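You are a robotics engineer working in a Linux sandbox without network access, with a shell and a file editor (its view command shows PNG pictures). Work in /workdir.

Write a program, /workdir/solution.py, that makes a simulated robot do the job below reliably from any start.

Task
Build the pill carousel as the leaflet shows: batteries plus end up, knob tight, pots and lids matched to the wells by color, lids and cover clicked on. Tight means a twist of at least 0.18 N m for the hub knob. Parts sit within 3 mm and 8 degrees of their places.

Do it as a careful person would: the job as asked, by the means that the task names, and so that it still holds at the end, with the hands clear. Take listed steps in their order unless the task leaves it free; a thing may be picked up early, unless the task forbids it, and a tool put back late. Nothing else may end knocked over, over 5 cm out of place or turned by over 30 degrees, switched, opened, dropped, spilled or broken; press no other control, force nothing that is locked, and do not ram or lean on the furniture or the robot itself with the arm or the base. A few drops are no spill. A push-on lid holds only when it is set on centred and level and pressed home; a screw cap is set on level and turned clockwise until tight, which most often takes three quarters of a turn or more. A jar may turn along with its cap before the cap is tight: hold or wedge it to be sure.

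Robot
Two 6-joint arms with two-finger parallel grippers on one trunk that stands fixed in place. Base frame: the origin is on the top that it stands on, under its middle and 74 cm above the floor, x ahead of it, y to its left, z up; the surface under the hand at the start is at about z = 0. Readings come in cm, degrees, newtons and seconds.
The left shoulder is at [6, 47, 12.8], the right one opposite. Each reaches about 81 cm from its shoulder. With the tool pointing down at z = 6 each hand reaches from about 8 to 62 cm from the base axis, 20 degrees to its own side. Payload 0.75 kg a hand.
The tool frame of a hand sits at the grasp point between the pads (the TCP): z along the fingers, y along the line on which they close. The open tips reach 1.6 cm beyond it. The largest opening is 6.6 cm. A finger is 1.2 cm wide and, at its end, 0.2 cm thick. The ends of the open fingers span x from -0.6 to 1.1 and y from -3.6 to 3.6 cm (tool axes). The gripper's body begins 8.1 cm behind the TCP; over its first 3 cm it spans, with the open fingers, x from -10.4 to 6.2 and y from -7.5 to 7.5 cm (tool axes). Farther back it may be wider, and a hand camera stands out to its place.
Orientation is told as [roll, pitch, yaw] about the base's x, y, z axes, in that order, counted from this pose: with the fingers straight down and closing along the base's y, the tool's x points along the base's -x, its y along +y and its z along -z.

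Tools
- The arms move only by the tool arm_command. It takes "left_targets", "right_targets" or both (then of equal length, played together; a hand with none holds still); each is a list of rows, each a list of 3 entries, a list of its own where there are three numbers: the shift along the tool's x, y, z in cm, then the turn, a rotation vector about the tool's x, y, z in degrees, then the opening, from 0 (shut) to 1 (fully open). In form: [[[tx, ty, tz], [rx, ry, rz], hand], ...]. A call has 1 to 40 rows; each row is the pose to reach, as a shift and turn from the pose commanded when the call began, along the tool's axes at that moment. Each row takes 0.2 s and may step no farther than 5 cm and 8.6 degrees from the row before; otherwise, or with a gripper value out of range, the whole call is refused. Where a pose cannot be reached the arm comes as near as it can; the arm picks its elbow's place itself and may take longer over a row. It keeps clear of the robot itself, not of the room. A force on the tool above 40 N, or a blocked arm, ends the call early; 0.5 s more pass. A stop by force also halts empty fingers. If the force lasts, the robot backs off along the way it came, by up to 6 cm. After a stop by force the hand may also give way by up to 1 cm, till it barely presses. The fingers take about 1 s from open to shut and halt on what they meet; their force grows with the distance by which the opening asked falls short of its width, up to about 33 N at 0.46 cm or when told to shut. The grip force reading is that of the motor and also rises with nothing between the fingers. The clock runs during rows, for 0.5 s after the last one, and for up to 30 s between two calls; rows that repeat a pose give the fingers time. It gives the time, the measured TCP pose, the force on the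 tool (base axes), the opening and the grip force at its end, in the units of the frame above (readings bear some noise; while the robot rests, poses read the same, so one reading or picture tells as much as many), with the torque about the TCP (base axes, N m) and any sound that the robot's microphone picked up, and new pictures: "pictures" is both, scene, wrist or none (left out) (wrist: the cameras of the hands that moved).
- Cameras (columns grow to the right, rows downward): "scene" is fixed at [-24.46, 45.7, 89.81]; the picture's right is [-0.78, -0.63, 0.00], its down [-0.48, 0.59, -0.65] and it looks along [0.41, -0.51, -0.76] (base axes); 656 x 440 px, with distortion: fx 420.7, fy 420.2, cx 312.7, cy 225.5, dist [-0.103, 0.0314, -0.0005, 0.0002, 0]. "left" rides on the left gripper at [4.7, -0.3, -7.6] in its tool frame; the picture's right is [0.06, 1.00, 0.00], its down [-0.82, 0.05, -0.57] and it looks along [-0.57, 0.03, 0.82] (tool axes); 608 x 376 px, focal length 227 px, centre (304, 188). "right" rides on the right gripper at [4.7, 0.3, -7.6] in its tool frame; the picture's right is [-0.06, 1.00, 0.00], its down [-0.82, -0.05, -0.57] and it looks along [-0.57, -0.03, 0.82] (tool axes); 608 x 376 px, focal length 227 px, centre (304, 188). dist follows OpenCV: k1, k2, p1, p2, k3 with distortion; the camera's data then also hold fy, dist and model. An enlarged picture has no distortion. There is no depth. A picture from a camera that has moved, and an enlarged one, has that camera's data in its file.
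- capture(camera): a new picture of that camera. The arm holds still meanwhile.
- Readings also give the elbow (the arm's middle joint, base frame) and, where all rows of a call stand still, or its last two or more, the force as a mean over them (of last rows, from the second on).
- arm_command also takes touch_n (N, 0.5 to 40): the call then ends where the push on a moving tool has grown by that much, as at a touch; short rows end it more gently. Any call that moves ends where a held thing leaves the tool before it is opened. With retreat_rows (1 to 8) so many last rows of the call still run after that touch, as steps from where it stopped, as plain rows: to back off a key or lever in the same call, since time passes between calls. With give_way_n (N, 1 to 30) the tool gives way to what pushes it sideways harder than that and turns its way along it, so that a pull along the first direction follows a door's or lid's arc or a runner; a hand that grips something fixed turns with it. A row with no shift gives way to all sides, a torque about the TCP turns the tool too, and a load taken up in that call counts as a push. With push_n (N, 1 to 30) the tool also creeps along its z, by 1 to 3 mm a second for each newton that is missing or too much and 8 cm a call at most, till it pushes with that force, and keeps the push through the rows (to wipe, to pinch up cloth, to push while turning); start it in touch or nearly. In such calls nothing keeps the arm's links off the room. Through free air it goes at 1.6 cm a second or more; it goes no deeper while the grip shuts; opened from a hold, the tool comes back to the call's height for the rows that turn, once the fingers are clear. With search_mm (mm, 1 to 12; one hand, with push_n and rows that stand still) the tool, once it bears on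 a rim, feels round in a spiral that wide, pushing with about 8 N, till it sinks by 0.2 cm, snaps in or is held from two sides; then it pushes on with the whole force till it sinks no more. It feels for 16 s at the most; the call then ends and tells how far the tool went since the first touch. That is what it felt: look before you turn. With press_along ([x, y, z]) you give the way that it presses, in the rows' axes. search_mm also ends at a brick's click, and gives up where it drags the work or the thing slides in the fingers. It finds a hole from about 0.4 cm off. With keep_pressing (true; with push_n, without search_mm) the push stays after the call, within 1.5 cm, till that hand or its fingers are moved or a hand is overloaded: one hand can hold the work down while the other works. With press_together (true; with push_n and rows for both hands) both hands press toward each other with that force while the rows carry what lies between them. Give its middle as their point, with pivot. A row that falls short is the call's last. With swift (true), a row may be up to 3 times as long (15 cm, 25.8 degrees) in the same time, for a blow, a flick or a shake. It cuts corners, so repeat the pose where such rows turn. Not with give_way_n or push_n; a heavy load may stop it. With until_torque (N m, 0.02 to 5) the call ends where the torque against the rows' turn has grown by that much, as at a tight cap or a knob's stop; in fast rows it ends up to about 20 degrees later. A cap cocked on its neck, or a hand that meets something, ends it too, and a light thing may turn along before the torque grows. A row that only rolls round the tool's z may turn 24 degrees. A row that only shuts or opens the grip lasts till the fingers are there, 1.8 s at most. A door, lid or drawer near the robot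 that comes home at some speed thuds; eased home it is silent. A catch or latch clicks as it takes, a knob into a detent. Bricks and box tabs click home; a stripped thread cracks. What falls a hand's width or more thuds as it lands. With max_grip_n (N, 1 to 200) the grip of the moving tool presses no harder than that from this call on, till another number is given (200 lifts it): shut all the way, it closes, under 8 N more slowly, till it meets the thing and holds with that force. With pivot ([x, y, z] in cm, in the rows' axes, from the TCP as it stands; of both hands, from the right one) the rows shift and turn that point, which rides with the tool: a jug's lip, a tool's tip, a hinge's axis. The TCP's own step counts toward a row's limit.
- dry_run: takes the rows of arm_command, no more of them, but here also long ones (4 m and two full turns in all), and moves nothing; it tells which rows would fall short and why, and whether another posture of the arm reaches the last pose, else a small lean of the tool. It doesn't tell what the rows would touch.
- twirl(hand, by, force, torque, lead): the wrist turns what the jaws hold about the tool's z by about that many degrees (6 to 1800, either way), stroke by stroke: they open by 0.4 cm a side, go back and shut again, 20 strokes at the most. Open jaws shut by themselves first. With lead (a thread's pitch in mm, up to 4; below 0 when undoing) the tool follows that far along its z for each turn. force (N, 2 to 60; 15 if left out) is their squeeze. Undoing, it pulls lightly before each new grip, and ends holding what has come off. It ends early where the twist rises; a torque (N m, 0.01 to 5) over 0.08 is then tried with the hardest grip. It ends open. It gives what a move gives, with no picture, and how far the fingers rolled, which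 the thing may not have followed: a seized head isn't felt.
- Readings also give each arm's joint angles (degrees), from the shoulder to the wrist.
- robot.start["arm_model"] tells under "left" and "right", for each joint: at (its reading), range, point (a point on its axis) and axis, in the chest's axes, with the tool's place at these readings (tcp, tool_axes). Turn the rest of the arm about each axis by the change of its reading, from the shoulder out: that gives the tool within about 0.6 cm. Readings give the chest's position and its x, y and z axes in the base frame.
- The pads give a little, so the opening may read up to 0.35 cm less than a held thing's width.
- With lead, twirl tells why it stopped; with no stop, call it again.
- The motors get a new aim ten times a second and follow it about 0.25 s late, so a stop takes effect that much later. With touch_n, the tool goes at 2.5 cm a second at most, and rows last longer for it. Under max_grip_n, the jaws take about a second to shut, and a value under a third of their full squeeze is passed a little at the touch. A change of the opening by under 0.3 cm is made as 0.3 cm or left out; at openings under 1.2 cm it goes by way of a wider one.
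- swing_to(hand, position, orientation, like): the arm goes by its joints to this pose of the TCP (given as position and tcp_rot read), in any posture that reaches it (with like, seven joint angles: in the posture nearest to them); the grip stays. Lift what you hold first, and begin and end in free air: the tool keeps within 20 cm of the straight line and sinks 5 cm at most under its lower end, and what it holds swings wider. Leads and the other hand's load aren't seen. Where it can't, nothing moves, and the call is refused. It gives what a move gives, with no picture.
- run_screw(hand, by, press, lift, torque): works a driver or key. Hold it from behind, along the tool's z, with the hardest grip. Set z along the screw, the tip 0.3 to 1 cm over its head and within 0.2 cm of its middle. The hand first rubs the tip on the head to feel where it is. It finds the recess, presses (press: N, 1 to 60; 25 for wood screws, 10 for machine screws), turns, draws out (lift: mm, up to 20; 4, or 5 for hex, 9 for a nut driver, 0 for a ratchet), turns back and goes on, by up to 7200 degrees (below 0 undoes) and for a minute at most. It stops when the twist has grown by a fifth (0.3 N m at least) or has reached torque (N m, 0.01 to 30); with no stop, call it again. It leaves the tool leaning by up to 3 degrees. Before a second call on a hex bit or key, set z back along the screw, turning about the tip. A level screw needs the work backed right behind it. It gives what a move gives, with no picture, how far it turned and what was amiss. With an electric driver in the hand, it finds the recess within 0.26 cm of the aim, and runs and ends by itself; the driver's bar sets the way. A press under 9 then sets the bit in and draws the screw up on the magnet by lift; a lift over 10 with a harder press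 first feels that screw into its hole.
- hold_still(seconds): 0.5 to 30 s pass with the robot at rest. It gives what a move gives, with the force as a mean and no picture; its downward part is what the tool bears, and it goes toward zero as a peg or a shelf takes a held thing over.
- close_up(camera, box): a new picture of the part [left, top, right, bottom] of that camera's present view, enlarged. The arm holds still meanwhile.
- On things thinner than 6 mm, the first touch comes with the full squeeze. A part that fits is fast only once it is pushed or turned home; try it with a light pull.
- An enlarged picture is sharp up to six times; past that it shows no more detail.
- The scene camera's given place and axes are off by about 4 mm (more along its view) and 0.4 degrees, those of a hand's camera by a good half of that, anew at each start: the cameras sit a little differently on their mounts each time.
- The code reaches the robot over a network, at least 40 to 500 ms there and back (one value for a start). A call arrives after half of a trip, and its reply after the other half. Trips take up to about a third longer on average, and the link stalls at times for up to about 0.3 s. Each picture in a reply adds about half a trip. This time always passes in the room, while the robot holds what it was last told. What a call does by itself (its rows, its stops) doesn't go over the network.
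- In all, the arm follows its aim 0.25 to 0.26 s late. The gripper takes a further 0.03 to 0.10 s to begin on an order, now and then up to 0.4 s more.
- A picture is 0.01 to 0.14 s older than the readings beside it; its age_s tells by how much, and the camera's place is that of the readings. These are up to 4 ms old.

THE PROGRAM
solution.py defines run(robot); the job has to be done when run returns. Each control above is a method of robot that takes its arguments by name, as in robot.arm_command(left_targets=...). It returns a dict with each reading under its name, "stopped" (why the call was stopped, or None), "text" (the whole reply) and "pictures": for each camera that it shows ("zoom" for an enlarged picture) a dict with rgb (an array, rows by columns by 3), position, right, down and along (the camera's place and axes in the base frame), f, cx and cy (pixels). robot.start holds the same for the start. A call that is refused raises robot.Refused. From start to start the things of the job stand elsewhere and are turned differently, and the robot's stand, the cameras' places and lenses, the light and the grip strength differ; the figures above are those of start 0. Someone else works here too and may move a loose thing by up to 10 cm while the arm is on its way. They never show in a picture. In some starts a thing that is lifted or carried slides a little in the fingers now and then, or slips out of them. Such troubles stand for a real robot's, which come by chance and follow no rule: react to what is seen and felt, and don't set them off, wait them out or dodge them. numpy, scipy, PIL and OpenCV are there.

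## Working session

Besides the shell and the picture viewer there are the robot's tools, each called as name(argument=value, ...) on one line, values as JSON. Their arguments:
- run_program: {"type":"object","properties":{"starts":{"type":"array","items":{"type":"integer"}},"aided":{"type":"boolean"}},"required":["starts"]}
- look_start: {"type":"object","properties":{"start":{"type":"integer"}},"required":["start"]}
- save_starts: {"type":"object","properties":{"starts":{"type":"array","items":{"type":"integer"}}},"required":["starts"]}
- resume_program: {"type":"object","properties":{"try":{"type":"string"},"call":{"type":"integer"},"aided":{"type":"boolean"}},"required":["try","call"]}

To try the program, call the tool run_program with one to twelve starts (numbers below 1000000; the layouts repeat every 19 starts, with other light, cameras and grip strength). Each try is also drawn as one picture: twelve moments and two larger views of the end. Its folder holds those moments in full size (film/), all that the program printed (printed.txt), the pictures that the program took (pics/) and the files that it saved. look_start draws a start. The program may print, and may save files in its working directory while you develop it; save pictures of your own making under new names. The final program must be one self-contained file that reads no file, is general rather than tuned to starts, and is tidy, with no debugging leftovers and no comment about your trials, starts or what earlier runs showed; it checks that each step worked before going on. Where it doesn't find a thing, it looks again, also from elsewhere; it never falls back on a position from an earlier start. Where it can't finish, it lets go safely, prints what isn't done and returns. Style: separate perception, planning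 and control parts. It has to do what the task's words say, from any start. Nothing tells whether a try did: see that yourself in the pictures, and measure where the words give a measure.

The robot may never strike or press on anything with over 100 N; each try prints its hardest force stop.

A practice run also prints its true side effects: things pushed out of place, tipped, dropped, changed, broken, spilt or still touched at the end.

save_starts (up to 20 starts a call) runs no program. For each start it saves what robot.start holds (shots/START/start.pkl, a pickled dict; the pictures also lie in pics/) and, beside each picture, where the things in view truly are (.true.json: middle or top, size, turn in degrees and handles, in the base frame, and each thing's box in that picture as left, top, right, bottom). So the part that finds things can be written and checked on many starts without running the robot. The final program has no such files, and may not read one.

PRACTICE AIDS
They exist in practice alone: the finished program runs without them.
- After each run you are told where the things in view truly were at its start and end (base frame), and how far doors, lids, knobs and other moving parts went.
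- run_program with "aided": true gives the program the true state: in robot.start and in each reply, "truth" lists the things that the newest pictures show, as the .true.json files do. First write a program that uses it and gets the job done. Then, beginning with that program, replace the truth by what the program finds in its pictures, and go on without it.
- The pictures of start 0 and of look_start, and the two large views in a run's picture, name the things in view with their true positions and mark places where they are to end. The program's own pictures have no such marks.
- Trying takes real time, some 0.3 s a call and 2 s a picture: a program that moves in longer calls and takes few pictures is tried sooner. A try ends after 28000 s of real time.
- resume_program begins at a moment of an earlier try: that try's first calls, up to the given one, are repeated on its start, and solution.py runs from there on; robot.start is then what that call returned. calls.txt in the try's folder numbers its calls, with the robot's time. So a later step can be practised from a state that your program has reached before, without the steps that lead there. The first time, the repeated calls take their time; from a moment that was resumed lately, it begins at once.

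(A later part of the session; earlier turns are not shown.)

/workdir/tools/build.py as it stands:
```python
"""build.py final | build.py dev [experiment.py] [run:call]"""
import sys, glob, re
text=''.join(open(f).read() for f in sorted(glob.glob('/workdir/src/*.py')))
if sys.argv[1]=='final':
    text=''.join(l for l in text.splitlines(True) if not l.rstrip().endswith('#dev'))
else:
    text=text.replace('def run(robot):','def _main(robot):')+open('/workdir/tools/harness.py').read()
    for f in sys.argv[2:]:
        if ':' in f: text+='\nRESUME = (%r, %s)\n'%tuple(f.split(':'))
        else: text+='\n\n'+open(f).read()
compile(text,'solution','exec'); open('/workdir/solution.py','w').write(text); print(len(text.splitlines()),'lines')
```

View /workdir/runs/035_start144/film.png

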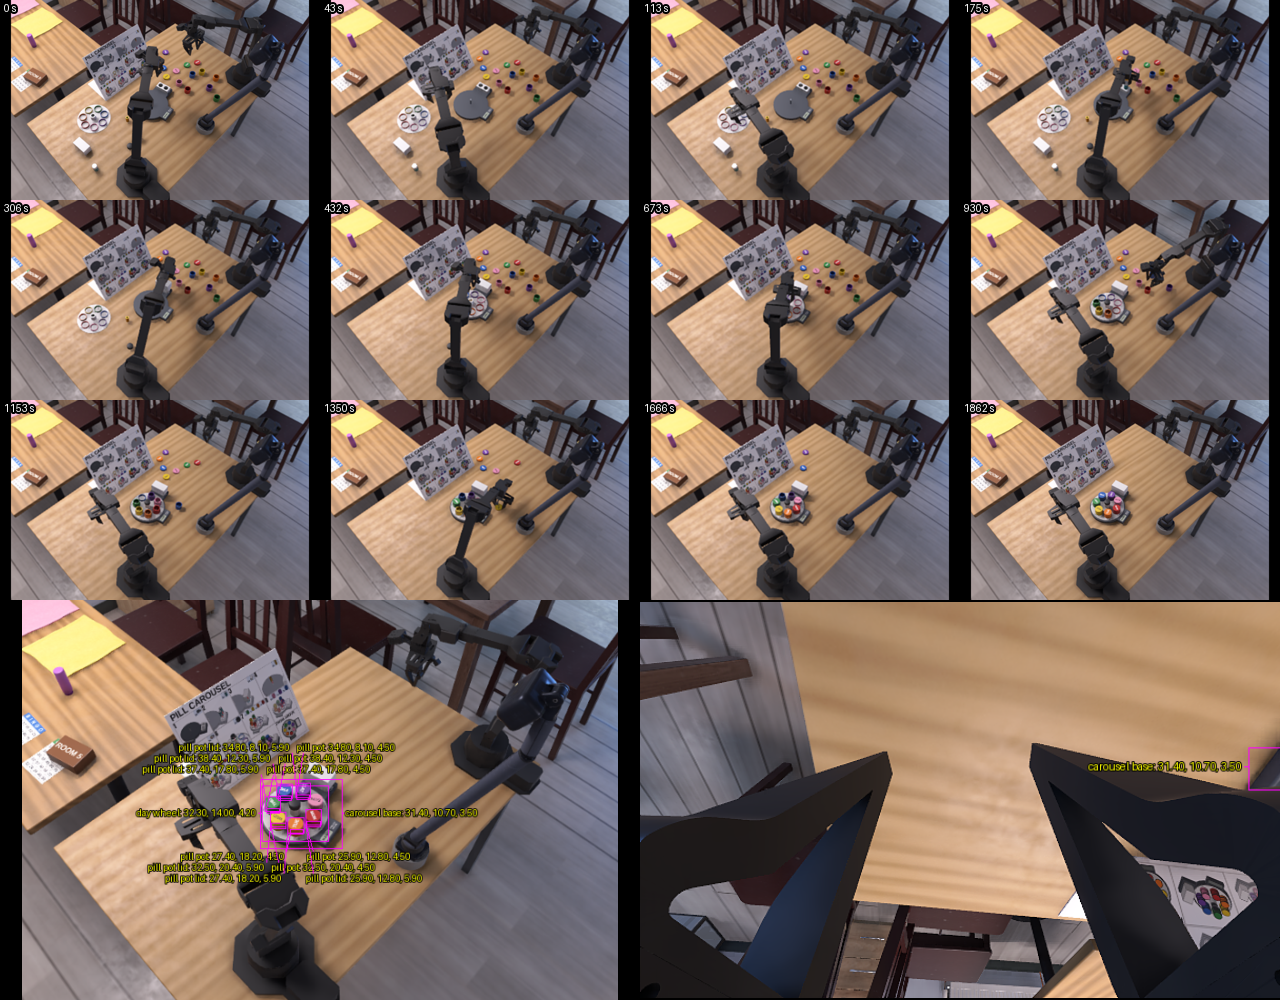

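```bash
cd /workdir && cp -r src bak/src_16 && python tools/build.py final && python tools/lint.py; grep -nE "#dev|note\(|checkpoint|open\(|pickle" solution.py | head
```

```text
2213 lines
single use: ['__str__', 'run']
undefined: set()
2214 lines; >120: 0 >130: 0 >140: 0 max 120
["                print(f'Setback with the {part}: {mishap}.')", "        print('The carousel is built.')", '        print(f\'Stopped: {trouble}. Not fitted: {", ".join(left) or "nothing"}.\')']
```

run_program(starts=[153,154,155,156,157,158,159,160,161,162])

```text
start 153: the program ran to its end; ended at 1399 s after 706 calls; force stops 0; side effects: none; picture: runs/038_start153/film.png
truly, at the start (base frame, cm): carousel base middle [36.0, 10.3, 3.5], turned 3.0 degrees; battery middle [27.6, 29.9, 2.5], turned -125.0 degrees; battery middle [8.6, 14.0, 2.5], turned -106.0 degrees; pill pot middle [25.9, -8.3, 1.7], turned -116.0 degrees; pill pot middle [33.8, -49.1, 1.7], turned -66.0 degrees; pill pot middle [25.7, -33.3, 1.7], turned -75.0 degrees; pill pot middle [6.8, -22.0, 1.7], turned -132.0 degrees; pill pot middle [33.1, -21.7, 1.7], turned -82.0 degrees; pill pot middle [23.1, -20.0, 1.7], turned -118.0 degrees; pill pot middle [30.7, -15.7, 1.7], turned -80.0 degrees; brass bushing middle [17.1, 39.6, 1.9], turned -168.0 degrees; day wheel middle [41.3, 37.0, 1.8], turned -180.0 degrees; pill pot lid middle [32.4, -36.8, 0.6], turned -170.0 degrees; pill pot lid middle [57.8, -19.8, 0.6], turned -114.0 degrees; pill pot lid middle [39.7, -10.0, 0.6], turned -126.0 degrees; pill pot lid middle [41.3, -38.0, 0.6], turned -72.0 degrees
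truly, at the end (base frame, cm): carousel base middle [36.0, 10.4, 3.5], turned 3.0 degrees; battery middle [46.5, 10.5, 4.9], turned -121.0 degrees; pill pot middle [33.0, 5.4, 4.5], turned -84.0 degrees; pill pot middle [27.9, 7.6, 4.5], turned -6.0 degrees; pill pot middle [26.6, 13.1, 4.5], turned -60.0 degrees; pill pot middle [35.4, 17.6, 4.5], turned -7.0 degrees; pill pot middle [39.1, 13.4, 4.5], turned 3.0 degrees; pill pot middle [38.0, 7.9, 4.5], turned -1.0 degrees; day wheel middle [32.8, 11.8, 4.2], turned 1.0 degrees; pill pot lid middle [33.0, 5.4, 5.9], turned -63.0 degrees; pill pot lid middle [27.9, 7.6, 5.9], turned -97.0 degrees; pill pot lid middle [26.6, 13.1, 5.9], turned -108.0 degrees; pill pot lid middle [30.0, 17.4, 5.9], turned -24.0 degrees; pill pot lid middle [35.4, 17.7, 5.9], turned 18.0 degrees; pill pot lid middle [39.1, 13.4, 5.9], turned -32.0 degrees; pill pot lid middle [38.0, 7.9, 5.9], turned 108.0 degrees
The carousel is built.

start 154: the program ran to its end; ended at 1220 s after 638 calls; force stops 0; side effects: none; picture: runs/038_start154/film.png
truly, at the start (base frame, cm): carousel base middle [25.9, 3.9, 3.5], turned -16.0 degrees; battery middle [37.3, 50.1, 2.5], turned -100.0 degrees; battery middle [8.7, 27.2, 2.5], turned 142.0 degrees; pill pot middle [12.7, -17.8, 1.7], turned 50.0 degrees; pill pot middle [12.4, -34.3, 1.7], turned 123.0 degrees; pill pot middle [31.2, -29.3, 1.7], turned -61.0 degrees; pill pot middle [23.6, -35.9, 1.7], turned 128.0 degrees; pill pot middle [31.2, -22.7, 1.7], turned -95.0 degrees; pill pot middle [21.8, -24.8, 1.7], turned -170.0 degrees; pill pot middle [30.5, -15.6, 1.7], turned 26.0 degrees; brass bushing middle [57.1, 39.8, 1.9], turned -12.0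 degrees; day wheel middle [40.9, 33.2, 1.8], turned -74.0 degrees; pill pot lid middle [36.9, -41.3, 0.6], turned 180.0 degrees; pill pot lid middle [45.9, -19.0, 0.6], turned -108.0 degrees; pill pot lid middle [38.5, -15.0, 0.6], turned -96.0 degrees; pill pot lid middle [41.3, -30.5, 0.6], turned 156.0 degrees
truly, at the end (base frame, cm): carousel base middle [25.7, 4.2, 3.5], turned -16.0 degrees; pill pot middle [21.3, 0.4, 4.5], turned 81.0 degrees; pill pot middle [17.1, 4.0, 4.5], turned -67.0 degrees; pill pot middle [17.5, 9.6, 4.5], turned -60.0 degrees; pill pot middle [22.1, 12.9, 4.5], turned -140.0 degrees; pill pot middle [27.3, 11.4, 4.5], turned -4.0 degrees; pill pot middle [29.5, 6.1, 4.5], turned 157.0 degrees; pill pot middle [26.7, 1.3, 4.5], turned -19.0 degrees; day wheel middle [23.1, 6.5, 4.2], turned -16.0 degrees; pill pot lid middle [21.3, 0.4, 5.9], turned 150.0 degrees; pill pot lid middle [17.1, 4.0, 5.9], turned -19.0 degrees; pill pot lid middle [17.5, 9.6, 5.9], turned -79.0 degrees; pill pot lid middle [22.1, 12.9, 5.9], turned 141.0 degrees; pill pot lid middle [27.3, 11.4, 5.9], turned 65.0 degrees; pill pot lid middle [29.5, 6.1, 5.9], turned -80.0 degrees; pill pot lid middle [26.7, 1.3, 5.9], turned -14.0 degrees
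The carousel is built.

start 155: the program ran to its end; ended at 1635 s after 688 calls; force stops 0; side effects: none; picture: runs/038_start155/film.png
truly, at the start (base frame, cm): carousel base middle [35.6, 5.4, 3.5], turned -91.0 degrees; battery middle [19.2, 13.0, 2.5], turned 78.0 degrees; battery middle [21.8, 22.9, 2.5], turned -3.0 degrees; pill pot middle [10.3, -2.4, 1.7], turned -177.0 degrees; pill pot middle [28.9, -42.4, 1.7], turned 83.0 degrees; pill pot middle [23.6, -24.1, 1.7], turned -61.0 degrees; pill pot middle [10.9, -29.6, 1.7], turned 66.0 degrees; pill pot middle [30.3, -21.7, 1.7], turned -63.0 degrees; pill pot middle [21.5, -12.7, 1.7], turned -45.0 degrees; pill pot middle [28.6, -14.2, 1.7], turned 52.0 degrees; brass bushing middle [44.0, 50.3, 1.9], turned 170.0 degrees; day wheel middle [41.0, 33.5, 1.8], turned -65.0 degrees; pill pot lid middle [44.6, -43.2, 0.6], turned 154.0 degrees; pill pot lid middle [51.4, -23.5, 0.6], turned 93.0 degrees; pill pot lid middle [36.6, -13.1, 0.6], turned -110.0 degrees; pill pot lid middle [35.6, -31.0, 0.6], turned -61.0 degrees
truly, at the end (base frame, cm): carousel base middle [35.6, 5.4, 3.5], turned -91.0 degrees; pill pot middle [30.8, 8.6, 4.5], turned 105.0 degrees; pill pot middle [38.6, 14.7, 4.5], turned -30.0 degrees; pill pot middle [42.9, 11.2, 4.5], turned 106.0 degrees; pill pot middle [42.8, 5.7, 4.5], turned -65.0 degrees; pill pot middle [38.5, 2.1, 4.5], turned -14.0 degrees; pill pot middle [33.1, 3.4, 4.5], turned 65.0 degrees; day wheel middle [37.1, 8.5, 4.2], turned -91.0 degrees; pill pot lid middle [30.8, 8.6, 5.9], turned -142.0 degrees; pill pot lid middle [33.1, 13.5, 5.9], turned -179.0 degrees; pill pot lid middle [38.6, 14.7, 5.9], turned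 -65.0 degrees; pill pot lid middle [42.9, 11.2, 5.9], turned -2.0 degrees; pill pot lid middle [42.8, 5.7, 6.1], turned 85.0 degrees; pill pot lid middle [38.5, 2.1, 5.9], turned 152.0 degrees; pill pot lid middle [33.1, 3.4, 5.9], turned 29.0 degrees; battery cover middle [36.9, -5.1, 5.7], turned 88.0 degrees
The carousel is built.

start 156: the program ran to its end; ended at 1299 s after 629 calls; force stops 0; side effects: none; picture: runs/038_start156/film.png
truly, at the start (base frame, cm): carousel base middle [24.4, 3.1, 3.5], turned -90.0 degrees; battery middle [22.9, 34.0, 2.5], turned -10.0 degrees; battery middle [35.6, 61.5, 2.5], turned -65.0 degrees; pill pot middle [16.7, -16.0, 1.7], turned 78.0 degrees; pill pot middle [6.0, -30.0, 1.7], turned 127.0 degrees; pill pot middle [29.3, -33.5, 1.7], turned 33.0 degrees; pill pot middle [12.1, -23.6, 1.7], turned 174.0 degrees; pill pot middle [26.4, -24.7, 1.7], turned 167.0 degrees; pill pot middle [19.2, -23.1, 1.7], turned 147.0 degrees; pill pot middle [31.0, -15.1, 1.7], turned -75.0 degrees; brass bushing middle [24.1, 40.5, 1.9], turned 17.0 degrees; day wheel middle [39.2, 33.7, 1.8], turned -76.0 degrees; pill pot lid middle [32.1, -45.8, 0.6], turned 95.0 degrees; pill pot lid middle [48.3, -21.6, 0.6], turned 115.0 degrees; pill pot lid middle [39.9, -15.0, 0.6], turned -98.0 degrees; pill pot lid middle [38.8, -33.7, 0.6], turned -58.0 degrees
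truly, at the end (base frame, cm): carousel base middle [24.5, 3.2, 3.5], turned -90.0 degrees; battery middle [27.9, -7.2, 4.9], turned 5.0 degrees; pill pot middle [19.6, 6.4, 4.5], turned 31.0 degrees; pill pot middle [22.2, 11.3, 4.5], turned -174.0 degrees; pill pot middle [27.6, 12.4, 4.5], turned 106.0 degrees; pill pot middle [31.9, 8.7, 4.5], turned 159.0 degrees; pill pot middle [31.7, 3.2, 4.5], turned 179.0 degrees; pill pot middle [27.3, -0.1, 4.5], turned -139.0 degrees; pill pot middle [21.8, 1.3, 4.5], turned -92.0 degrees; day wheel middle [26.0, 6.2, 4.2], turned -92.0 degrees; pill pot lid middle [19.6, 6.4, 5.9], turned -176.0 degrees; pill pot lid middle [22.2, 11.3, 5.9], turned 97.0 degrees; pill pot lid middle [27.6, 12.4, 5.9], turned -69.0 degrees; pill pot lid middle [31.9, 8.7, 5.9], turned 1.0 degrees; pill pot lid middle [31.7, 3.2, 5.9], turned -122.0 degrees; pill pot lid middle [27.3, -0.1, 5.9], turned 2.0 degrees
The carousel is built.

start 157: the program ran to its end; ended at 1086 s after 570 calls; force stops 0; side effects: none; picture: runs/038_start157/film.png
truly, at the start (base frame, cm): carousel base middle [37.6, -5.8, 3.5], turned 87.0 degrees; battery middle [24.1, 43.3, 2.5], turned 3.0 degrees; battery middle [17.9, 35.4, 2.5], turned -162.0 degrees; pill pot middle [25.1, -26.7, 1.7], turned 163.0 degrees; pill pot middle [28.0, -47.8, 1.7], turned -58.0 degrees; pill pot middle [31.6, -39.6, 1.7], turned -86.0 degrees; pill pot middle [22.8, -38.4, 1.7], turned 3.0 degrees; pill pot middle [31.1, -32.0, 1.7], turned -83.0 degrees; pill pot middle [6.0, -18.7, 1.7], turned -108.0 degrees; pill pot middle [31.0, -26.0, 1.7], turned -90.0 degrees; brass bushing middle [21.1, -16.7, 1.9], turned 76.0 degrees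; day wheel middle [39.1, 25.6, 1.8], turned -61.0 degrees; pill pot lid middle [36.9, -50.4, 0.6], turned 46.0 degrees; pill pot lid middle [53.5, -31.3, 0.6], turned -113.0 degrees; pill pot lid middle [36.8, -23.7, 0.6], turned 91.0 degrees; pill pot lid middle [38.0, -41.9, 0.6], turned -92.0 degrees
truly, at the end (base frame, cm): carousel base middle [37.4, -6.0, 3.5], turned 86.0 degrees; pill pot middle [42.2, -9.4, 4.5], turned 159.0 degrees; pill pot middle [39.3, -14.3, 4.5], turned -63.0 degrees; pill pot middle [33.8, -15.1, 4.5], turned -1.0 degrees; pill pot middle [29.8, -11.3, 4.5], turned 28.0 degrees; pill pot middle [30.2, -5.8, 4.5], turned -55.0 degrees; pill pot middle [34.8, -2.7, 4.5], turned -81.0 degrees; pill pot middle [40.1, -4.3, 4.5], turned -65.0 degrees; day wheel middle [35.7, -9.0, 4.2], turned 86.0 degrees; pill pot lid middle [42.2, -9.4, 5.9], turned 101.0 degrees; pill pot lid middle [39.3, -14.3, 5.9], turned -72.0 degrees; pill pot lid middle [33.8, -15.1, 5.9], turned 12.0 degrees; pill pot lid middle [29.8, -11.3, 5.9], turned -7.0 degrees; pill pot lid middle [30.2, -5.8, 5.9], turned 36.0 degrees; pill pot lid middle [34.8, -2.7, 5.9], turned 62.0 degrees; pill pot lid middle [40.1, -4.3, 5.9], turned 6.0 degrees
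The carousel is built.

start 158: the program ran to its end; ended at 1304 s after 668 calls; force stops 0; side effects: none; picture: runs/038_start158/film.png
truly, at the start (base frame, cm): carousel base middle [32.3, 5.4, 3.5], turned -90.0 degrees; battery middle [32.0, 56.2, 2.5], turned 170.0 degrees; battery middle [25.4, 49.7, 2.5], turned -120.0 degrees; pill pot middle [19.6, -12.9, 1.7], turned -61.0 degrees; pill pot middle [21.7, -43.3, 1.7], turned 146.0 degrees; pill pot middle [30.8, -29.8, 1.7], turned 144.0 degrees; pill pot middle [23.5, -29.7, 1.7], turned 34.0 degrees; pill pot middle [30.4, -22.5, 1.7], turned -85.0 degrees; pill pot middle [19.0, -19.6, 1.7], turned -70.0 degrees; pill pot middle [29.2, -13.2, 1.7], turned -46.0 degrees; brass bushing middle [19.9, 40.2, 1.9], turned 21.0 degrees; day wheel middle [39.7, 33.2, 1.8], turned -73.0 degrees; pill pot lid middle [46.7, -39.4, 0.6], turned 160.0 degrees; pill pot lid middle [49.7, -20.9, 0.6], turned -137.0 degrees; pill pot lid middle [36.0, -12.7, 0.6], turned -178.0 degrees; pill pot lid middle [37.5, -29.7, 0.6], turned -99.0 degrees
truly, at the end (base frame, cm): carousel base middle [32.1, 5.7, 3.5], turned -89.0 degrees; pill pot middle [27.0, 8.7, 4.5], turned -75.0 degrees; pill pot middle [29.4, 13.7, 4.5], turned -105.0 degrees; pill pot middle [34.6, 15.1, 4.5], turned -169.0 degrees; pill pot middle [39.2, 11.8, 4.5], turned 126.0 degrees; pill pot middle [39.2, 6.1, 4.5], turned -67.0 degrees; pill pot middle [35.0, 2.6, 4.5], turned -57.0 degrees; pill pot middle [29.5, 3.6, 4.5], turned -30.0 degrees; day wheel middle [33.4, 8.8, 4.2], turned -89.0 degrees; pill pot lid middle [27.0, 8.7, 5.9], turned -153.0 degrees; pill pot lid middle [29.4, 13.7, 5.9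], turned -45.0 degrees; pill pot lid middle [34.6, 15.1, 5.9], turned -131.0 degrees; pill pot lid middle [39.2, 11.8, 5.9], turned -38.0 degrees; pill pot lid middle [39.2, 6.1, 5.9], turned -50.0 degrees; pill pot lid middle [34.9, 2.6, 6.1], turned 109.0 degrees; pill pot lid middle [29.5, 3.6, 5.9], turned -48.0 degrees
The carousel is built.

start 159: the program ran to its end; ended at 1273 s after 641 calls; force stops 0; side effects: none; picture: runs/038_start159/film.png
truly, at the start (base frame, cm): carousel base middle [37.3, -4.5, 3.5], turned 0.0 degrees; battery middle [19.0, 19.3, 2.5], turned -99.0 degrees; battery middle [24.0, 33.4, 2.5], turned 130.0 degrees; pill pot middle [18.6, -15.4, 1.7], turned 45.0 degrees; pill pot middle [19.0, -55.3, 1.7], turned 101.0 degrees; pill pot middle [30.3, -42.0, 1.7], turned -94.0 degrees; pill pot middle [10.2, -32.4, 1.7], turned 167.0 degrees; pill pot middle [31.7, -28.7, 1.7], turned -84.0 degrees; pill pot middle [22.5, -33.4, 1.7], turned 59.0 degrees; pill pot middle [24.8, -22.5, 1.7], turned 146.0 degrees; brass bushing middle [31.5, 45.8, 1.9], turned 5.0 degrees; day wheel middle [41.0, 23.5, 1.8], turned -65.0 degrees; pill pot lid middle [42.1, -54.0, 0.6], turned -100.0 degrees; pill pot lid middle [48.0, -33.3, 0.6], turned -104.0 degrees; pill pot lid middle [42.6, -22.2, 0.6], turned -89.0 degrees; pill pot lid middle [39.1, -42.8, 0.6], turned -94.0 degrees
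truly, at the end (base frame, cm): carousel base middle [37.3, -4.5, 3.5], turned 0.0 degrees; pill pot middle [34.0, -9.6, 4.5], turned 89.0 degrees; pill pot middle [29.2, -7.0, 4.5], turned -153.0 degrees; pill pot middle [28.1, -1.6, 4.5], turned -92.0 degrees; pill pot middle [31.6, 2.7, 4.5], turned -131.0 degrees; pill pot middle [37.1, 2.6, 4.5], turned -85.0 degrees; pill pot middle [40.5, -1.8, 4.5], turned 59.0 degrees; pill pot middle [39.2, -7.2, 4.5], turned 100.0 degrees; brass bushing middle [34.2, -3.0, 4.3], turned -55.0 degrees; day wheel middle [34.2, -3.1, 4.2], turned -1.0 degrees; pill pot lid middle [42.1, -54.0, 0.6], turned -100.0 degrees; pill pot lid middle [29.2, -7.0, 5.9], turned -60.0 degrees; pill pot lid middle [28.1, -1.6, 5.9], turned -45.0 degrees; pill pot lid middle [31.6, 2.7, 5.9], turned -49.0 degrees; pill pot lid middle [49.0, -21.6, 0.6], turned -171.0 degrees; pill pot lid middle [59.4, -32.2, 0.6], turned 60.0 degrees
Setback with the battery: the fingers missed the battery.
Setback with the pink lid: the pink lid is not where it was.
Setback with the pink lid: the pink lid is not where it was.
Setback with the pink lid: the pink lid is not where it was.
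Setback with the pink lid: the pink lid is not where it was.
Setback with the pink lid: the pink lid is not where it was.
Setback with the pink lid: the pink lid is not where it was.
Setback with the pink lid: the pink lid is not where it was.
Setback with the pink lid: the pink lid is not where it was.
Setback with the pink lid: the pink lid is not where it was.
Setback with the pink lid: the pink lid is not where it was.
Setback with the pink lid: the pink lid is not where it was.
Setback with the pink lid: the pink lid is not where it was.
Stopped: the pink lid could not be fitted. Not fitted: pink lid, purple lid, blue lid.

start 160: the program ran to its end; ended at 1137 s after 612 calls; force stops 0; side effects: none; picture: runs/038_start160/film.png
truly, at the start (base frame, cm): carousel base middle [32.5, -14.1, 3.5], turned -90.0 degrees; battery middle [30.5, 38.4, 2.5], turned 121.0 degrees; battery middle [13.0, 31.0, 2.5], turned 100.0 degrees; pill pot middle [9.0, -21.4, 1.7], turned -177.0 degrees; pill pot middle [18.6, -54.8, 1.7], turned -15.0 degrees; pill pot middle [29.8, -52.4, 1.7], turned -113.0 degrees; pill pot middle [12.2, -34.1, 1.7], turned -179.0 degrees; pill pot middle [23.4, -45.0, 1.7], turned -114.0 degrees; pill pot middle [22.6, -36.0, 1.7], turned -88.0 degrees; pill pot middle [30.8, -32.7, 1.7], turned -167.0 degrees; brass bushing middle [22.8, 5.5, 1.9], turned -119.0 degrees; day wheel middle [39.6, 14.9, 1.8], turned -62.0 degrees; pill pot lid middle [47.8, -58.2, 0.6], turned -95.0 degrees; pill pot lid middle [47.7, -41.1, 0.6], turned -105.0 degrees; pill pot lid middle [38.0, -32.5, 0.6], turned -102.0 degrees; pill pot lid middle [38.6, -49.9, 0.6], turned -81.0 degrees
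truly, at the end (base frame, cm): carousel base middle [32.4, -14.0, 3.5], turned -90.0 degrees; pill pot middle [27.5, -10.8, 4.5], turned 123.0 degrees; pill pot middle [30.0, -5.9, 4.5], turned 1.0 degrees; pill pot middle [35.4, -4.5, 4.5], turned 5.0 degrees; pill pot middle [39.7, -8.0, 4.5], turned 163.0 degrees; pill pot middle [39.8, -13.6, 4.5], turned -55.0 degrees; pill pot middle [35.3, -17.1, 4.5], turned 16.0 degrees; pill pot middle [29.9, -15.8, 4.5], turned -169.0 degrees; day wheel middle [34.0, -10.8, 4.2], turned -90.0 degrees; pill pot lid middle [27.5, -10.8, 5.9], turned -50.0 degrees; pill pot lid middle [30.0, -5.9, 5.9], turned -46.0 degrees; pill pot lid middle [35.4, -4.5, 5.9], turned 152.0 degrees; pill pot lid middle [39.7, -8.0, 5.9], turned 8.0 degrees; pill pot lid middle [39.8, -13.6, 5.9], turned -178.0 degrees; pill pot lid middle [35.3, -17.1, 5.9], turned 13.0 degrees; pill pot lid middle [29.9, -15.8, 5.9], turned 36.0 degrees
Setback with the battery: the fingers missed the battery.
The carousel is built.

start 161: the program ran to its end; ended at 1375 s after 672 calls; force stops 0; side effects: none; picture: runs/038_start161/film.png
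truly, at the start (base frame, cm): carousel base middle [32.5, 5.9, 3.5], turned -90.0 degrees; battery middle [22.5, 34.2, 2.5], turned 6.0 degrees; battery middle [7.8, 33.6, 2.5], turned 84.0 degrees; pill pot middle [14.5, -13.5, 1.7], turned -111.0 degrees; pill pot middle [19.3, -40.2, 1.7], turned -44.0 degrees; pill pot middle [31.5, -29.2, 1.7], turned 170.0 degrees; pill pot middle [14.3, -26.2, 1.7], turned -111.0 degrees; pill pot middle [20.8, -13.8, 1.7], turned -70.0 degrees; pill pot middle [28.3, -21.6, 1.7], turned -85.0 degrees; pill pot middle [31.3, -12.0, 1.7], turned -112.0 degrees; brass bushing middle [36.5, 52.4, 1.9], turned -1.0 degrees; day wheel middle [40.3, 34.2, 1.8], turned -79.0 degrees; pill pot lid middle [33.5, -45.3, 0.6], turned 161.0 degrees; pill pot lid middle [45.6, -26.0, 0.6], turned -89.0 degrees; pill pot lid middle [46.4, -12.7, 0.6], turned 47.0 degrees; pill pot lid middle [39.0, -33.4, 0.6], turned -73.0 degrees
truly, at the end (base frame, cm): carousel base middle [32.5, 6.0, 3.5], turned -90.0 degrees; pill pot middle [27.7, 9.2, 4.5], turned -129.0 degrees; pill pot middle [30.2, 14.1, 4.5], turned 44.0 degrees; pill pot middle [35.6, 15.2, 4.5], turned -147.0 degrees; pill pot middle [39.9, 11.6, 4.5], turned -47.0 degrees; pill pot middle [39.7, 5.9, 4.5], turned -58.0 degrees; pill pot middle [35.3, 2.6, 4.5], turned -12.0 degrees; pill pot middle [29.9, 4.1, 4.5], turned -97.0 degrees; day wheel middle [34.1, 9.0, 4.2], turned -92.0 degrees; pill pot lid middle [27.7, 9.2, 5.9], turned -140.0 degrees; pill pot lid middle [30.2, 14.1, 5.9], turned -1.0 degrees; pill pot lid middle [35.6, 15.2, 5.9], turned 136.0 degrees; pill pot lid middle [39.9, 11.6, 5.9], turned 15.0 degrees; pill pot lid middle [39.7, 5.9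, 5.9], turned 14.0 degrees; pill pot lid middle [35.3, 2.6, 5.9], turned 41.0 degrees; pill pot lid middle [29.9, 4.1, 6.1], turned 15.0 degrees
The carousel is built.

start 162: the program ran to its end; ended at 1282 s after 650 calls; force stops 0; side effects: none; picture: runs/038_start162/film.png
truly, at the start (base frame, cm): carousel base middle [30.7, -0.7, 3.5], turned -89.0 degrees; battery middle [8.7, 9.8, 2.5], turned 16.0 degrees; battery middle [19.8, 41.9, 2.5], turned -106.0 degrees; pill pot middle [14.2, -16.2, 1.7], turned -41.0 degrees; pill pot middle [25.1, -51.2, 1.7], turned 47.0 degrees; pill pot middle [26.5, -38.4, 1.7], turned -113.0 degrees; pill pot middle [1.8, -28.4, 1.7], turned 10.0 degrees; pill pot middle [23.1, -22.0, 1.7], turned -104.0 degrees; pill pot middle [14.5, -28.3, 1.7], turned -20.0 degrees; pill pot middle [31.5, -18.9, 1.7], turned -65.0 degrees; brass bushing middle [46.0, 8.0, 1.9], turned 175.0 degrees; day wheel middle [38.7, 26.6, 1.8], turned -177.0 degrees; pill pot lid middle [40.4, -47.9, 0.6], turned -35.0 degrees; pill pot lid middle [46.0, -27.2, 0.6], turned -113.0 degrees; pill pot lid middle [38.5, -20.0, 0.6], turned -96.0 degrees; pill pot lid middle [30.2, -28.0, 0.6], turned -67.0 degrees
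truly, at the end (base frame, cm): carousel base middle [30.6, -0.6, 3.5], turned -88.0 degrees; pill pot middle [25.8, 2.5, 4.5], turned -86.0 degrees; pill pot middle [28.2, 7.5, 4.5], turned -166.0 degrees; pill pot middle [33.7, 8.7, 4.5], turned -53.0 degrees; pill pot middle [38.0, 5.3, 4.5], turned -106.0 degrees; pill pot middle [37.9, -0.4, 4.5], turned -105.0 degrees; pill pot middle [33.6, -3.8, 4.5], turned 55.0 degrees; pill pot middle [28.2, -2.6, 4.5], turned -80.0 degrees; brass bushing middle [32.1, 2.6, 4.3], turned 165.0 degrees; day wheel middle [32.2, 2.5, 4.2], turned -90.0 degrees; pill pot lid middle [25.8, 2.5, 5.9], turned 55.0 degrees; pill pot lid middle [28.2, 7.4, 6.1], turned -98.0 degrees; pill pot lid middle [33.7, 8.7, 5.9], turned 38.0 degrees; pill pot lid middle [38.0, 5.3, 5.9], turned -7.0 degrees; pill pot lid middle [37.9, -0.4, 5.9], turned -18.0 degrees; pill pot lid middle [33.6, -3.8, 5.9], turned -40.0 degrees
Setback with the wheel: the wheel has slid in the fingers.
The carousel is built.
```

```bash
cd /workdir && ls runs/038_start159/pics | grep -v json | tail -60 | tr '\n' ' '; cat tools/sh.sh; cat src/f_sight.py
```

```text
427_zoom.png 430_zoom.png 437_zoom.png 439_zoom.png 447_zoom.png 450_zoom.png 456_zoom.png 458_zoom.png 465_zoom.png 468_zoom.png 474_zoom.png 476_zoom.png 484_zoom.png 487_zoom.png 494_zoom.png 496_zoom.png 503_zoom.png 506_zoom.png 512_zoom.png 514_zoom.png 522_zoom.png 525_zoom.png 531_zoom.png 533_zoom.png 541_zoom.png 551_zoom.png 557_zoom.png 559_zoom.png 565_zoom.png 574_zoom.png 581_zoom.png 583_zoom.png 589_zoom.png 599_zoom.png 605_zoom.png 607_zoom.png 614_zoom.png 623_zoom.png 627_zoom.png 629_zoom.png 633_zoom.png 635_zoom.png 640_zoom.png 643_zoom.png 647_zoom.png 649_zoom.png 653_zoom.png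 655_zoom.png 659_zoom.png 662_zoom.png 666_zoom.png 669_zoom.png 673_zoom.png 675_zoom.png 679_zoom.png 682_zoom.png 686_zoom.png 688_zoom.png 692_zoom.png 694_zoom.png #!/bin/bash
# sh.sh RUN FROM TO
awk -F'[][ ]' -v a=$2 -v b=$3 '$2>=a && $2<=b' /workdir/runs/$1/notes.txt | grep -v "verify\|audit\|cand \|sup 0.00 0\|travel " | sed 's/tint.*//; s/ [0-9]*s\]/]/; s/  */ /g' | cut -c1-${4:-175} | awk '/line up/{sub(/.*line up/,""); s=s $0; next} {if(s!="")print "      LU",s; s=""; print}'


# ======================================================================================
# Perception: finding the parts, telling their colours and keeping track of them.
# ======================================================================================

HUES = {'red': (1, 5), 'orange': (22, 5), 'yellow': (45, 6), 'green': (124, 22), 'blue': (222, 10), 'purple': (272, 15),
        'pink': (335, 9)}


def colour_cost(seen, colour):
    hue, spread = HUES[colour]
    return 2.0 if seen is None else min(abs(wrap(seen[0] - hue)) / spread, 4.0)


def discord(part, tints):
    """How much more these tints speak for another colour than for the part's."""
    tints = [seen for seen in tints if seen is not None]
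    if not part.colour or not tints:
        return 0.0
    costs = {colour: np.mean([colour_cost(seen, colour) for seen in tints]) for colour in COLOURS}
    return costs[part.colour] - min(costs.values())


def looks_like(kind, seen):
    """Whether a tint could be that of this kind of part."""
    if seen is None:
        return False
    hue, saturation, brightness = seen
    if kind in (POT, LID):
        return saturation > 0.15 and min(colour_cost(seen, colour) for colour in COLOURS) < 3
    if kind is BUSHING:
        return 20 < hue < 60 and saturation > 0.52
    if kind in (BASE, KNOB):
        return brightness < 0.6 and saturation * brightness < 0.17
    return saturation < 0.35 and (kind is BATTERY or brightness > 0.25)


def is_home(kind, offset):
    """Whether a part with this pose relative to its seat counts as being in it, or as ready to be clicked on."""
    if kind in (COVER, LID):
        return np.linalg.norm(offset[:2, 3]) < 0.45 and abs(offset[2, 3]) < 1.0 and tilt_of(offset) < 14
    turned = kind is WHEEL and abs(yaw_of(offset)) > 5
    down = abs(offset[2, 3]) < 0.3 + 0.8 / kind.radius
    return np.linalg.norm(offset[:2, 3]) < 0.28 and down and tilt_of(offset) < 6 and not turned


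@dataclass
class Hold:
    """A part between a hand's fingers, with its pose in the hand camera's axes as gripped and as last seen."""
    hand: str
    part: Part
    gripped: np.ndarray
    seen: np.ndarray


class World:
    """The parts and what is known of their places."""

    def __init__(self):
        self.belief, self.hold = Belief(), None
        self.leaflet, self.base, self.wheel, self.cover, self.bushing, self.knob = (
            Part(kind) for kind in (LEAFLET, BASE, WHEEL, COVER, BUSHING, KNOB))
        self.batteries = [Part(BATTERY), Part(BATTERY)]
        self.pots, self.lids = ({colour: Part(kind, colour) for colour in COLOURS} for kind in (POT, LID))
        self.parts = [self.leaflet, self.base, self.wheel, *self.pots.values(), *self.lids.values(), self.cover,
                      *self.batteries, self.knob, self.bushing]

    def pose_of(self, part):
        return self.belief.pose_of(part)

    def seat_pose(self, seat):
        return self.pose_of(seat.carrier) @ seat.offset

    def take_hold(self, hand, part, held):
        self.belief.place(part, self.pose_of(part))
        seen = inverse(self.belief.mount(hand)) @ held
        part.state, self.hold = 'held', Hold(hand, part, seen, seen)

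    def held_pose(self):
        """The held part's pose in the tool's axes."""
        return self.belief.mount(self.hold.hand) @ self.hold.seen

    def is_holding(self, hand):
        return self.hold is not None and self.hold.hand == hand

    def lost(self, kind=None):
        return [part for part in self.parts if part.state == 'lost' and kind in (None, part.kind)]

    def solids(self, near, within, but=()):
        """The (shape, pose) pairs of the resting parts around a point."""
        resting = [(part, self.pose_of(part)) for part in self.parts
                   if part not in but and all(member.state in ('loose', 'fitted') for member in part.stack)]
        return [(part.kind.shape, frame) for part, frame in resting
                if np.linalg.norm(frame[:2, 3] - near[:2]) < within + part.kind.radius + 7 * (part.kind is BASE)]

    def room_at(self, points, but=()):
        """How far points just above the table are from the known things."""
        points = np.c_[points[:, :2], np.full(len(points), 0.2)]
        room = FIXTURES.distances(points)
        for shape, frame in self.solids(points.mean(0), np.ptp(points, axis=0).max() + 12, but):
            room = np.minimum(room, shape.distances(carry(inverse(frame), points)))
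        return room


class Eyes:
    """Takes pictures and feeds what they show to the world."""

    def __init__(self, link, world):
        self.link, self.world, self.belief = link, world, world.belief
        self.lenses = {source: View(picture) for source, picture in link.robot.start['pictures'].items()}

    def take(self, source, box=None):
        lens = self.lenses[source]
        box = box or [0, 0, lens.width, lens.height]
        picture = self.link.call('close_up', camera=source, box=[float(value) for value in box])['pictures']['zoom']
        return self.correct(View(picture, source, self.link.readings.get(f'{source}_finger_gap')))

    def correct(self, view):
        """Bring a view's camera, and the fingers and their load before it, up to date with the belief."""
        view.camera = self.belief.camera(view.source, view.read_camera)
        if view.source in SIDES:
            view.blockers = [(fingers_shape(view.gap), self.tool_of(view))]
        if self.world.is_holding(view.source):
            view.blockers.append((self.world.hold.part.kind.shape, view.camera @ self.world.hold.seen))
        return view

    def tool_of(self, view):
        return view.camera @ inverse(self.belief.mount(view.source))

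    def aim_at(self, source, points, tool=None):
        """An enlarged picture that holds these points; a hand's camera needs its tool's pose."""
        lens = self.lenses[source]
        if source in SIDES:
            lens.camera = tool @ self.belief.mount(source)
        size = np.array([lens.width, lens.height], float)
        pixels = np.clip(lens.project(points), 0, size)
        extent = size * np.clip((np.ptp(pixels, axis=0) / size).max(), 0.25, 1)
        corner = np.clip((pixels.min(0) + pixels.max(0) - extent) / 2, 0, size - extent)
        return self.take(source, [*corner, *(corner + extent)])

    def around(self, part, frame):
        return self.world.solids(frame[:3, 3], part.kind.radius + 5, [part])

    def observe(self, view, part, radius, slack=RESTING, yaws=(0,)):
        """Look for a resting part near its believed place and take in what shows; tells whether it is there."""
        frame = self.world.pose_of(part)
        others = self.around(part, frame)
        fit = match(self.correct(view), part.kind.shape, [spun(frame, yaw) for yaw in yaws], radius, slack, others)
        likely = (fit.support > 0.42 and fit.count > 25
                  and discord(part, [skin_tint(view, part.kind, fit.pose, others)]) < 1.5)
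        surprise = self.belief.see(view, part, fit) if likely else math.inf
        note('   observe', part, view.source, 'sup', fit.support, fit.count, 'miss', fit.pose[:3, 3] - frame[:3, 3], turn_vector(fit.pose[:3, :3] @ frame[:3, :3].T), 'sur', surprise, 'now', self.belief.state(part), 'tint', skin_tint(view, part.kind, fit.pose, others))  #dev
        return surprise < GATE

    def missing(self, view, parts):
        """Those of the resting parts that ought to show plainly in a view and don't."""
        for part in parts:
            frame = self.world.pose_of(part)
            others = self.around(part, frame)
            large = part.kind.radius > 15 * view.pixel_size(frame[:3, 3])
            if large and share_in_sight(view, part.kind.shape, frame, others) > 0.8:
                fit = match(view, part.kind.shape, [frame], 1.0, RESTING, others)
                note('   audit', part, fit.support, fit.count)  #dev
                if fit.support < 0.35:
                    yield part

    def candidates(self, view, kind, attitude):
        """Fits of this kind of part on the free table, each with its merit."""
        small = min(kind.radius, 2.4)
        for frame, scale in comb(view, kind, attitude, lambda points: self.world.room_at(points) > small - 0.8,
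                                 len(self.world.lost(kind)) + 2):
            others = self.world.solids(frame[:3, 3], kind.radius + 5)
            fit = polish(view, kind.shape, frame, scale, (2, 2, 6, 1, 1, 0.6), others)
            fit.tint = skin_tint(view, kind, fit.pose, others)
            merit = fit.support * min(1.0, 0.3 + share_in_sight(view, kind.shape, fit.pose, others)) if fit.count else 0
            if merit > 0.35: note('   cand', kind.name, view.source, 'merit', merit, fit.support, fit.count, fit.pose[:3, 3], yaw_of(fit.pose), fit.tint, looks_like(kind, fit.tint))  #dev
            if merit > kind.least_merit and looks_like(kind, fit.tint):
                yield merit, view, fit, frame

    def find(self, kind, views, attitude=UPRIGHT):
        """Give the lost parts of a kind the places of the best candidates in these views."""
        lost, chosen, sure = self.world.lost(kind), [], 0
        for view in views:
            if sure < len(lost):
                chosen += self.candidates(self.correct(view), kind, attitude)
                chosen.sort(key=lambda found: -found[0])
                chosen = [found for k, found in enumerate(chosen)
                          if all(distance(found[3], other[3]) > 1.6 * max(kind.radius, 2) for other in chosen[:k])]
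                sure = sum(found[0] > kind.least_merit + 0.15 for found in chosen)
        costs = np.zeros((len(chosen), len(lost)))
        for row, (merit, _, fit, _) in enumerate(chosen):
            others = self.world.solids(fit.pose[:3, 3], 8)
            tints = [fit.tint, *(skin_tint(self.correct(view), kind, fit.pose, others) for view in views)]
            costs[row] = [discord(part, tints) - 2 * merit for part in lost]
        for row, column in zip(*linear_sum_assignment(np.minimum(costs, 0))):
            if costs[row, column] < 0:
                self.adopt(lost[column], *chosen[row][1:])

    def adopt(self, part, view, fit, frame):
        """Begin to track a part from a fit and the resting pose that goes with it."""
        if part.kind is WHEEL:
            fit.pose = self.match_wells(view, fit.pose)
        if part.kind is BATTERY and is_lying(frame):
            fit.pose, frame = self.match_ends(view, fit.pose, frame)
        if part.kind.period or is_lying(frame):
            frame = spun(frame, yaw_of(fit.pose) - yaw_of(frame))
        self.belief.place(part, frame, max(2.0, part.kind.radius / 5))
        part.state = 'loose'
        self.belief.see(view, part, fit)
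        note('found', part, self.belief.state(part), 'sup', fit.support, fit.tint)  #dev

    def match_wells(self, view, frame):
        """The wheel's pose, turned by whole wells so that their colours agree."""
        rims = [carry(frame, circle(2.14, WELL_RIM, WELLS[colour])) for colour in COLOURS]
        seen = [tint(view, rim[view.shows(rim)]) for rim in rims]
        costs = [sum(colour_cost(seen[(i + k) % 7], colour) for i, colour in enumerate(COLOURS)) for k in range(7)]
        shift = np.argmin(costs)
        return frame @ standing(0, 0, 0, -shift * 360 / 7)

    @staticmethod
    def match_ends(view, *frames):
        """These poses of a lying battery, turned end for end if its green end shows where the silver one should."""
        ends = [carry(frames[0], [[0, 0, z] for z in np.linspace(low, low + 1, 8)]) for low in (0.5, 3.5)]
        redness = [np.median(view.sample(view.lab, view.project(end + 0.8 * UP))[:, 1]) for end in ends]
        note('   ends', redness)  #dev
        flip = pose(turn([180, 0, 0]), [0, 0, BATTERY.height]) if redness[0] > redness[1] else UPRIGHT
        return [frame @ flip for frame in frames]

    def calibrate(self, part, views):
        """Learn the errors of the arms and cameras from every view that shows enough of a large part."""
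        for view in views:
            frame = self.world.pose_of(part)
            if share_in_sight(self.correct(view), part.kind.shape, frame) > 0.35:
                self.observe(view, part, 3.0, VAGUE, (-4, 0, 4))

    def measure_hold(self, view, margin):
        """Take in how the held part sits between the fingers; tells whether it shows there."""
        hold, tool = self.world.hold, self.tool_of(self.correct(view))
        view.blockers.pop()
        frame, pads = view.camera @ hold.gripped, carry(tool, [0, 0, TIP - 0.5])
        strays = [pose(None, pads - drop * UP) @ pose(turn(swing * tool[:3, 1])) @ shifted(frame, -pads)
                  for swing in (-30, -20, -10, 0, 10, 20, 30) for drop in (0, 0.8)]
        fit, firm = verify(view, hold.part.kind.shape, frame, self.around(hold.part, frame), strays, margin)
        note('   in hand', hold.part, 'sup', fit.support, fit.count, 'firm' if firm else 'SLID', 'pos', (inverse(tool) @ fit.pose)[:3, 3], 'moved', tool[:3, :3].T @ (fit.pose[:3, 3] - frame[:3, 3]), tool[:3, :3].T @ turn_vector(fit.pose[:3, :3] @ frame[:3, :3].T), 'tint', skin_tint(view, hold.part.kind, fit.pose))  #dev
        if fit.support < 0.36:
            return False
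        hold.seen = inverse(view.camera) @ fit.pose
        if not firm or np.linalg.norm(fit.pose[:3, 3] - frame[:3, 3]) > 0.35:
            hold.gripped = hold.seen
        return True

    def measure_seated(self, view, part):
        """The pose of a part that has just been let go, or None if it doesn't show where it was left."""
        frame = self.world.pose_of(part)
        strays = [shifted(frame, lift * UP) for lift in (0, 0.7, 1.4, 2.1)]
        fit, firm = verify(self.correct(view), part.kind.shape, frame, self.around(part, frame), strays)
        note('   seated', part, 'sup', fit.support, fit.count, firm, fit.pose[:3, 3] - frame[:3, 3], tilt_of(fit.pose))  #dev
        if fit.support < 0.42:
            return None
        if firm and self.belief.see(view, part, fit) < GATE:
            return self.world.pose_of(part)
        return fit.pose
```

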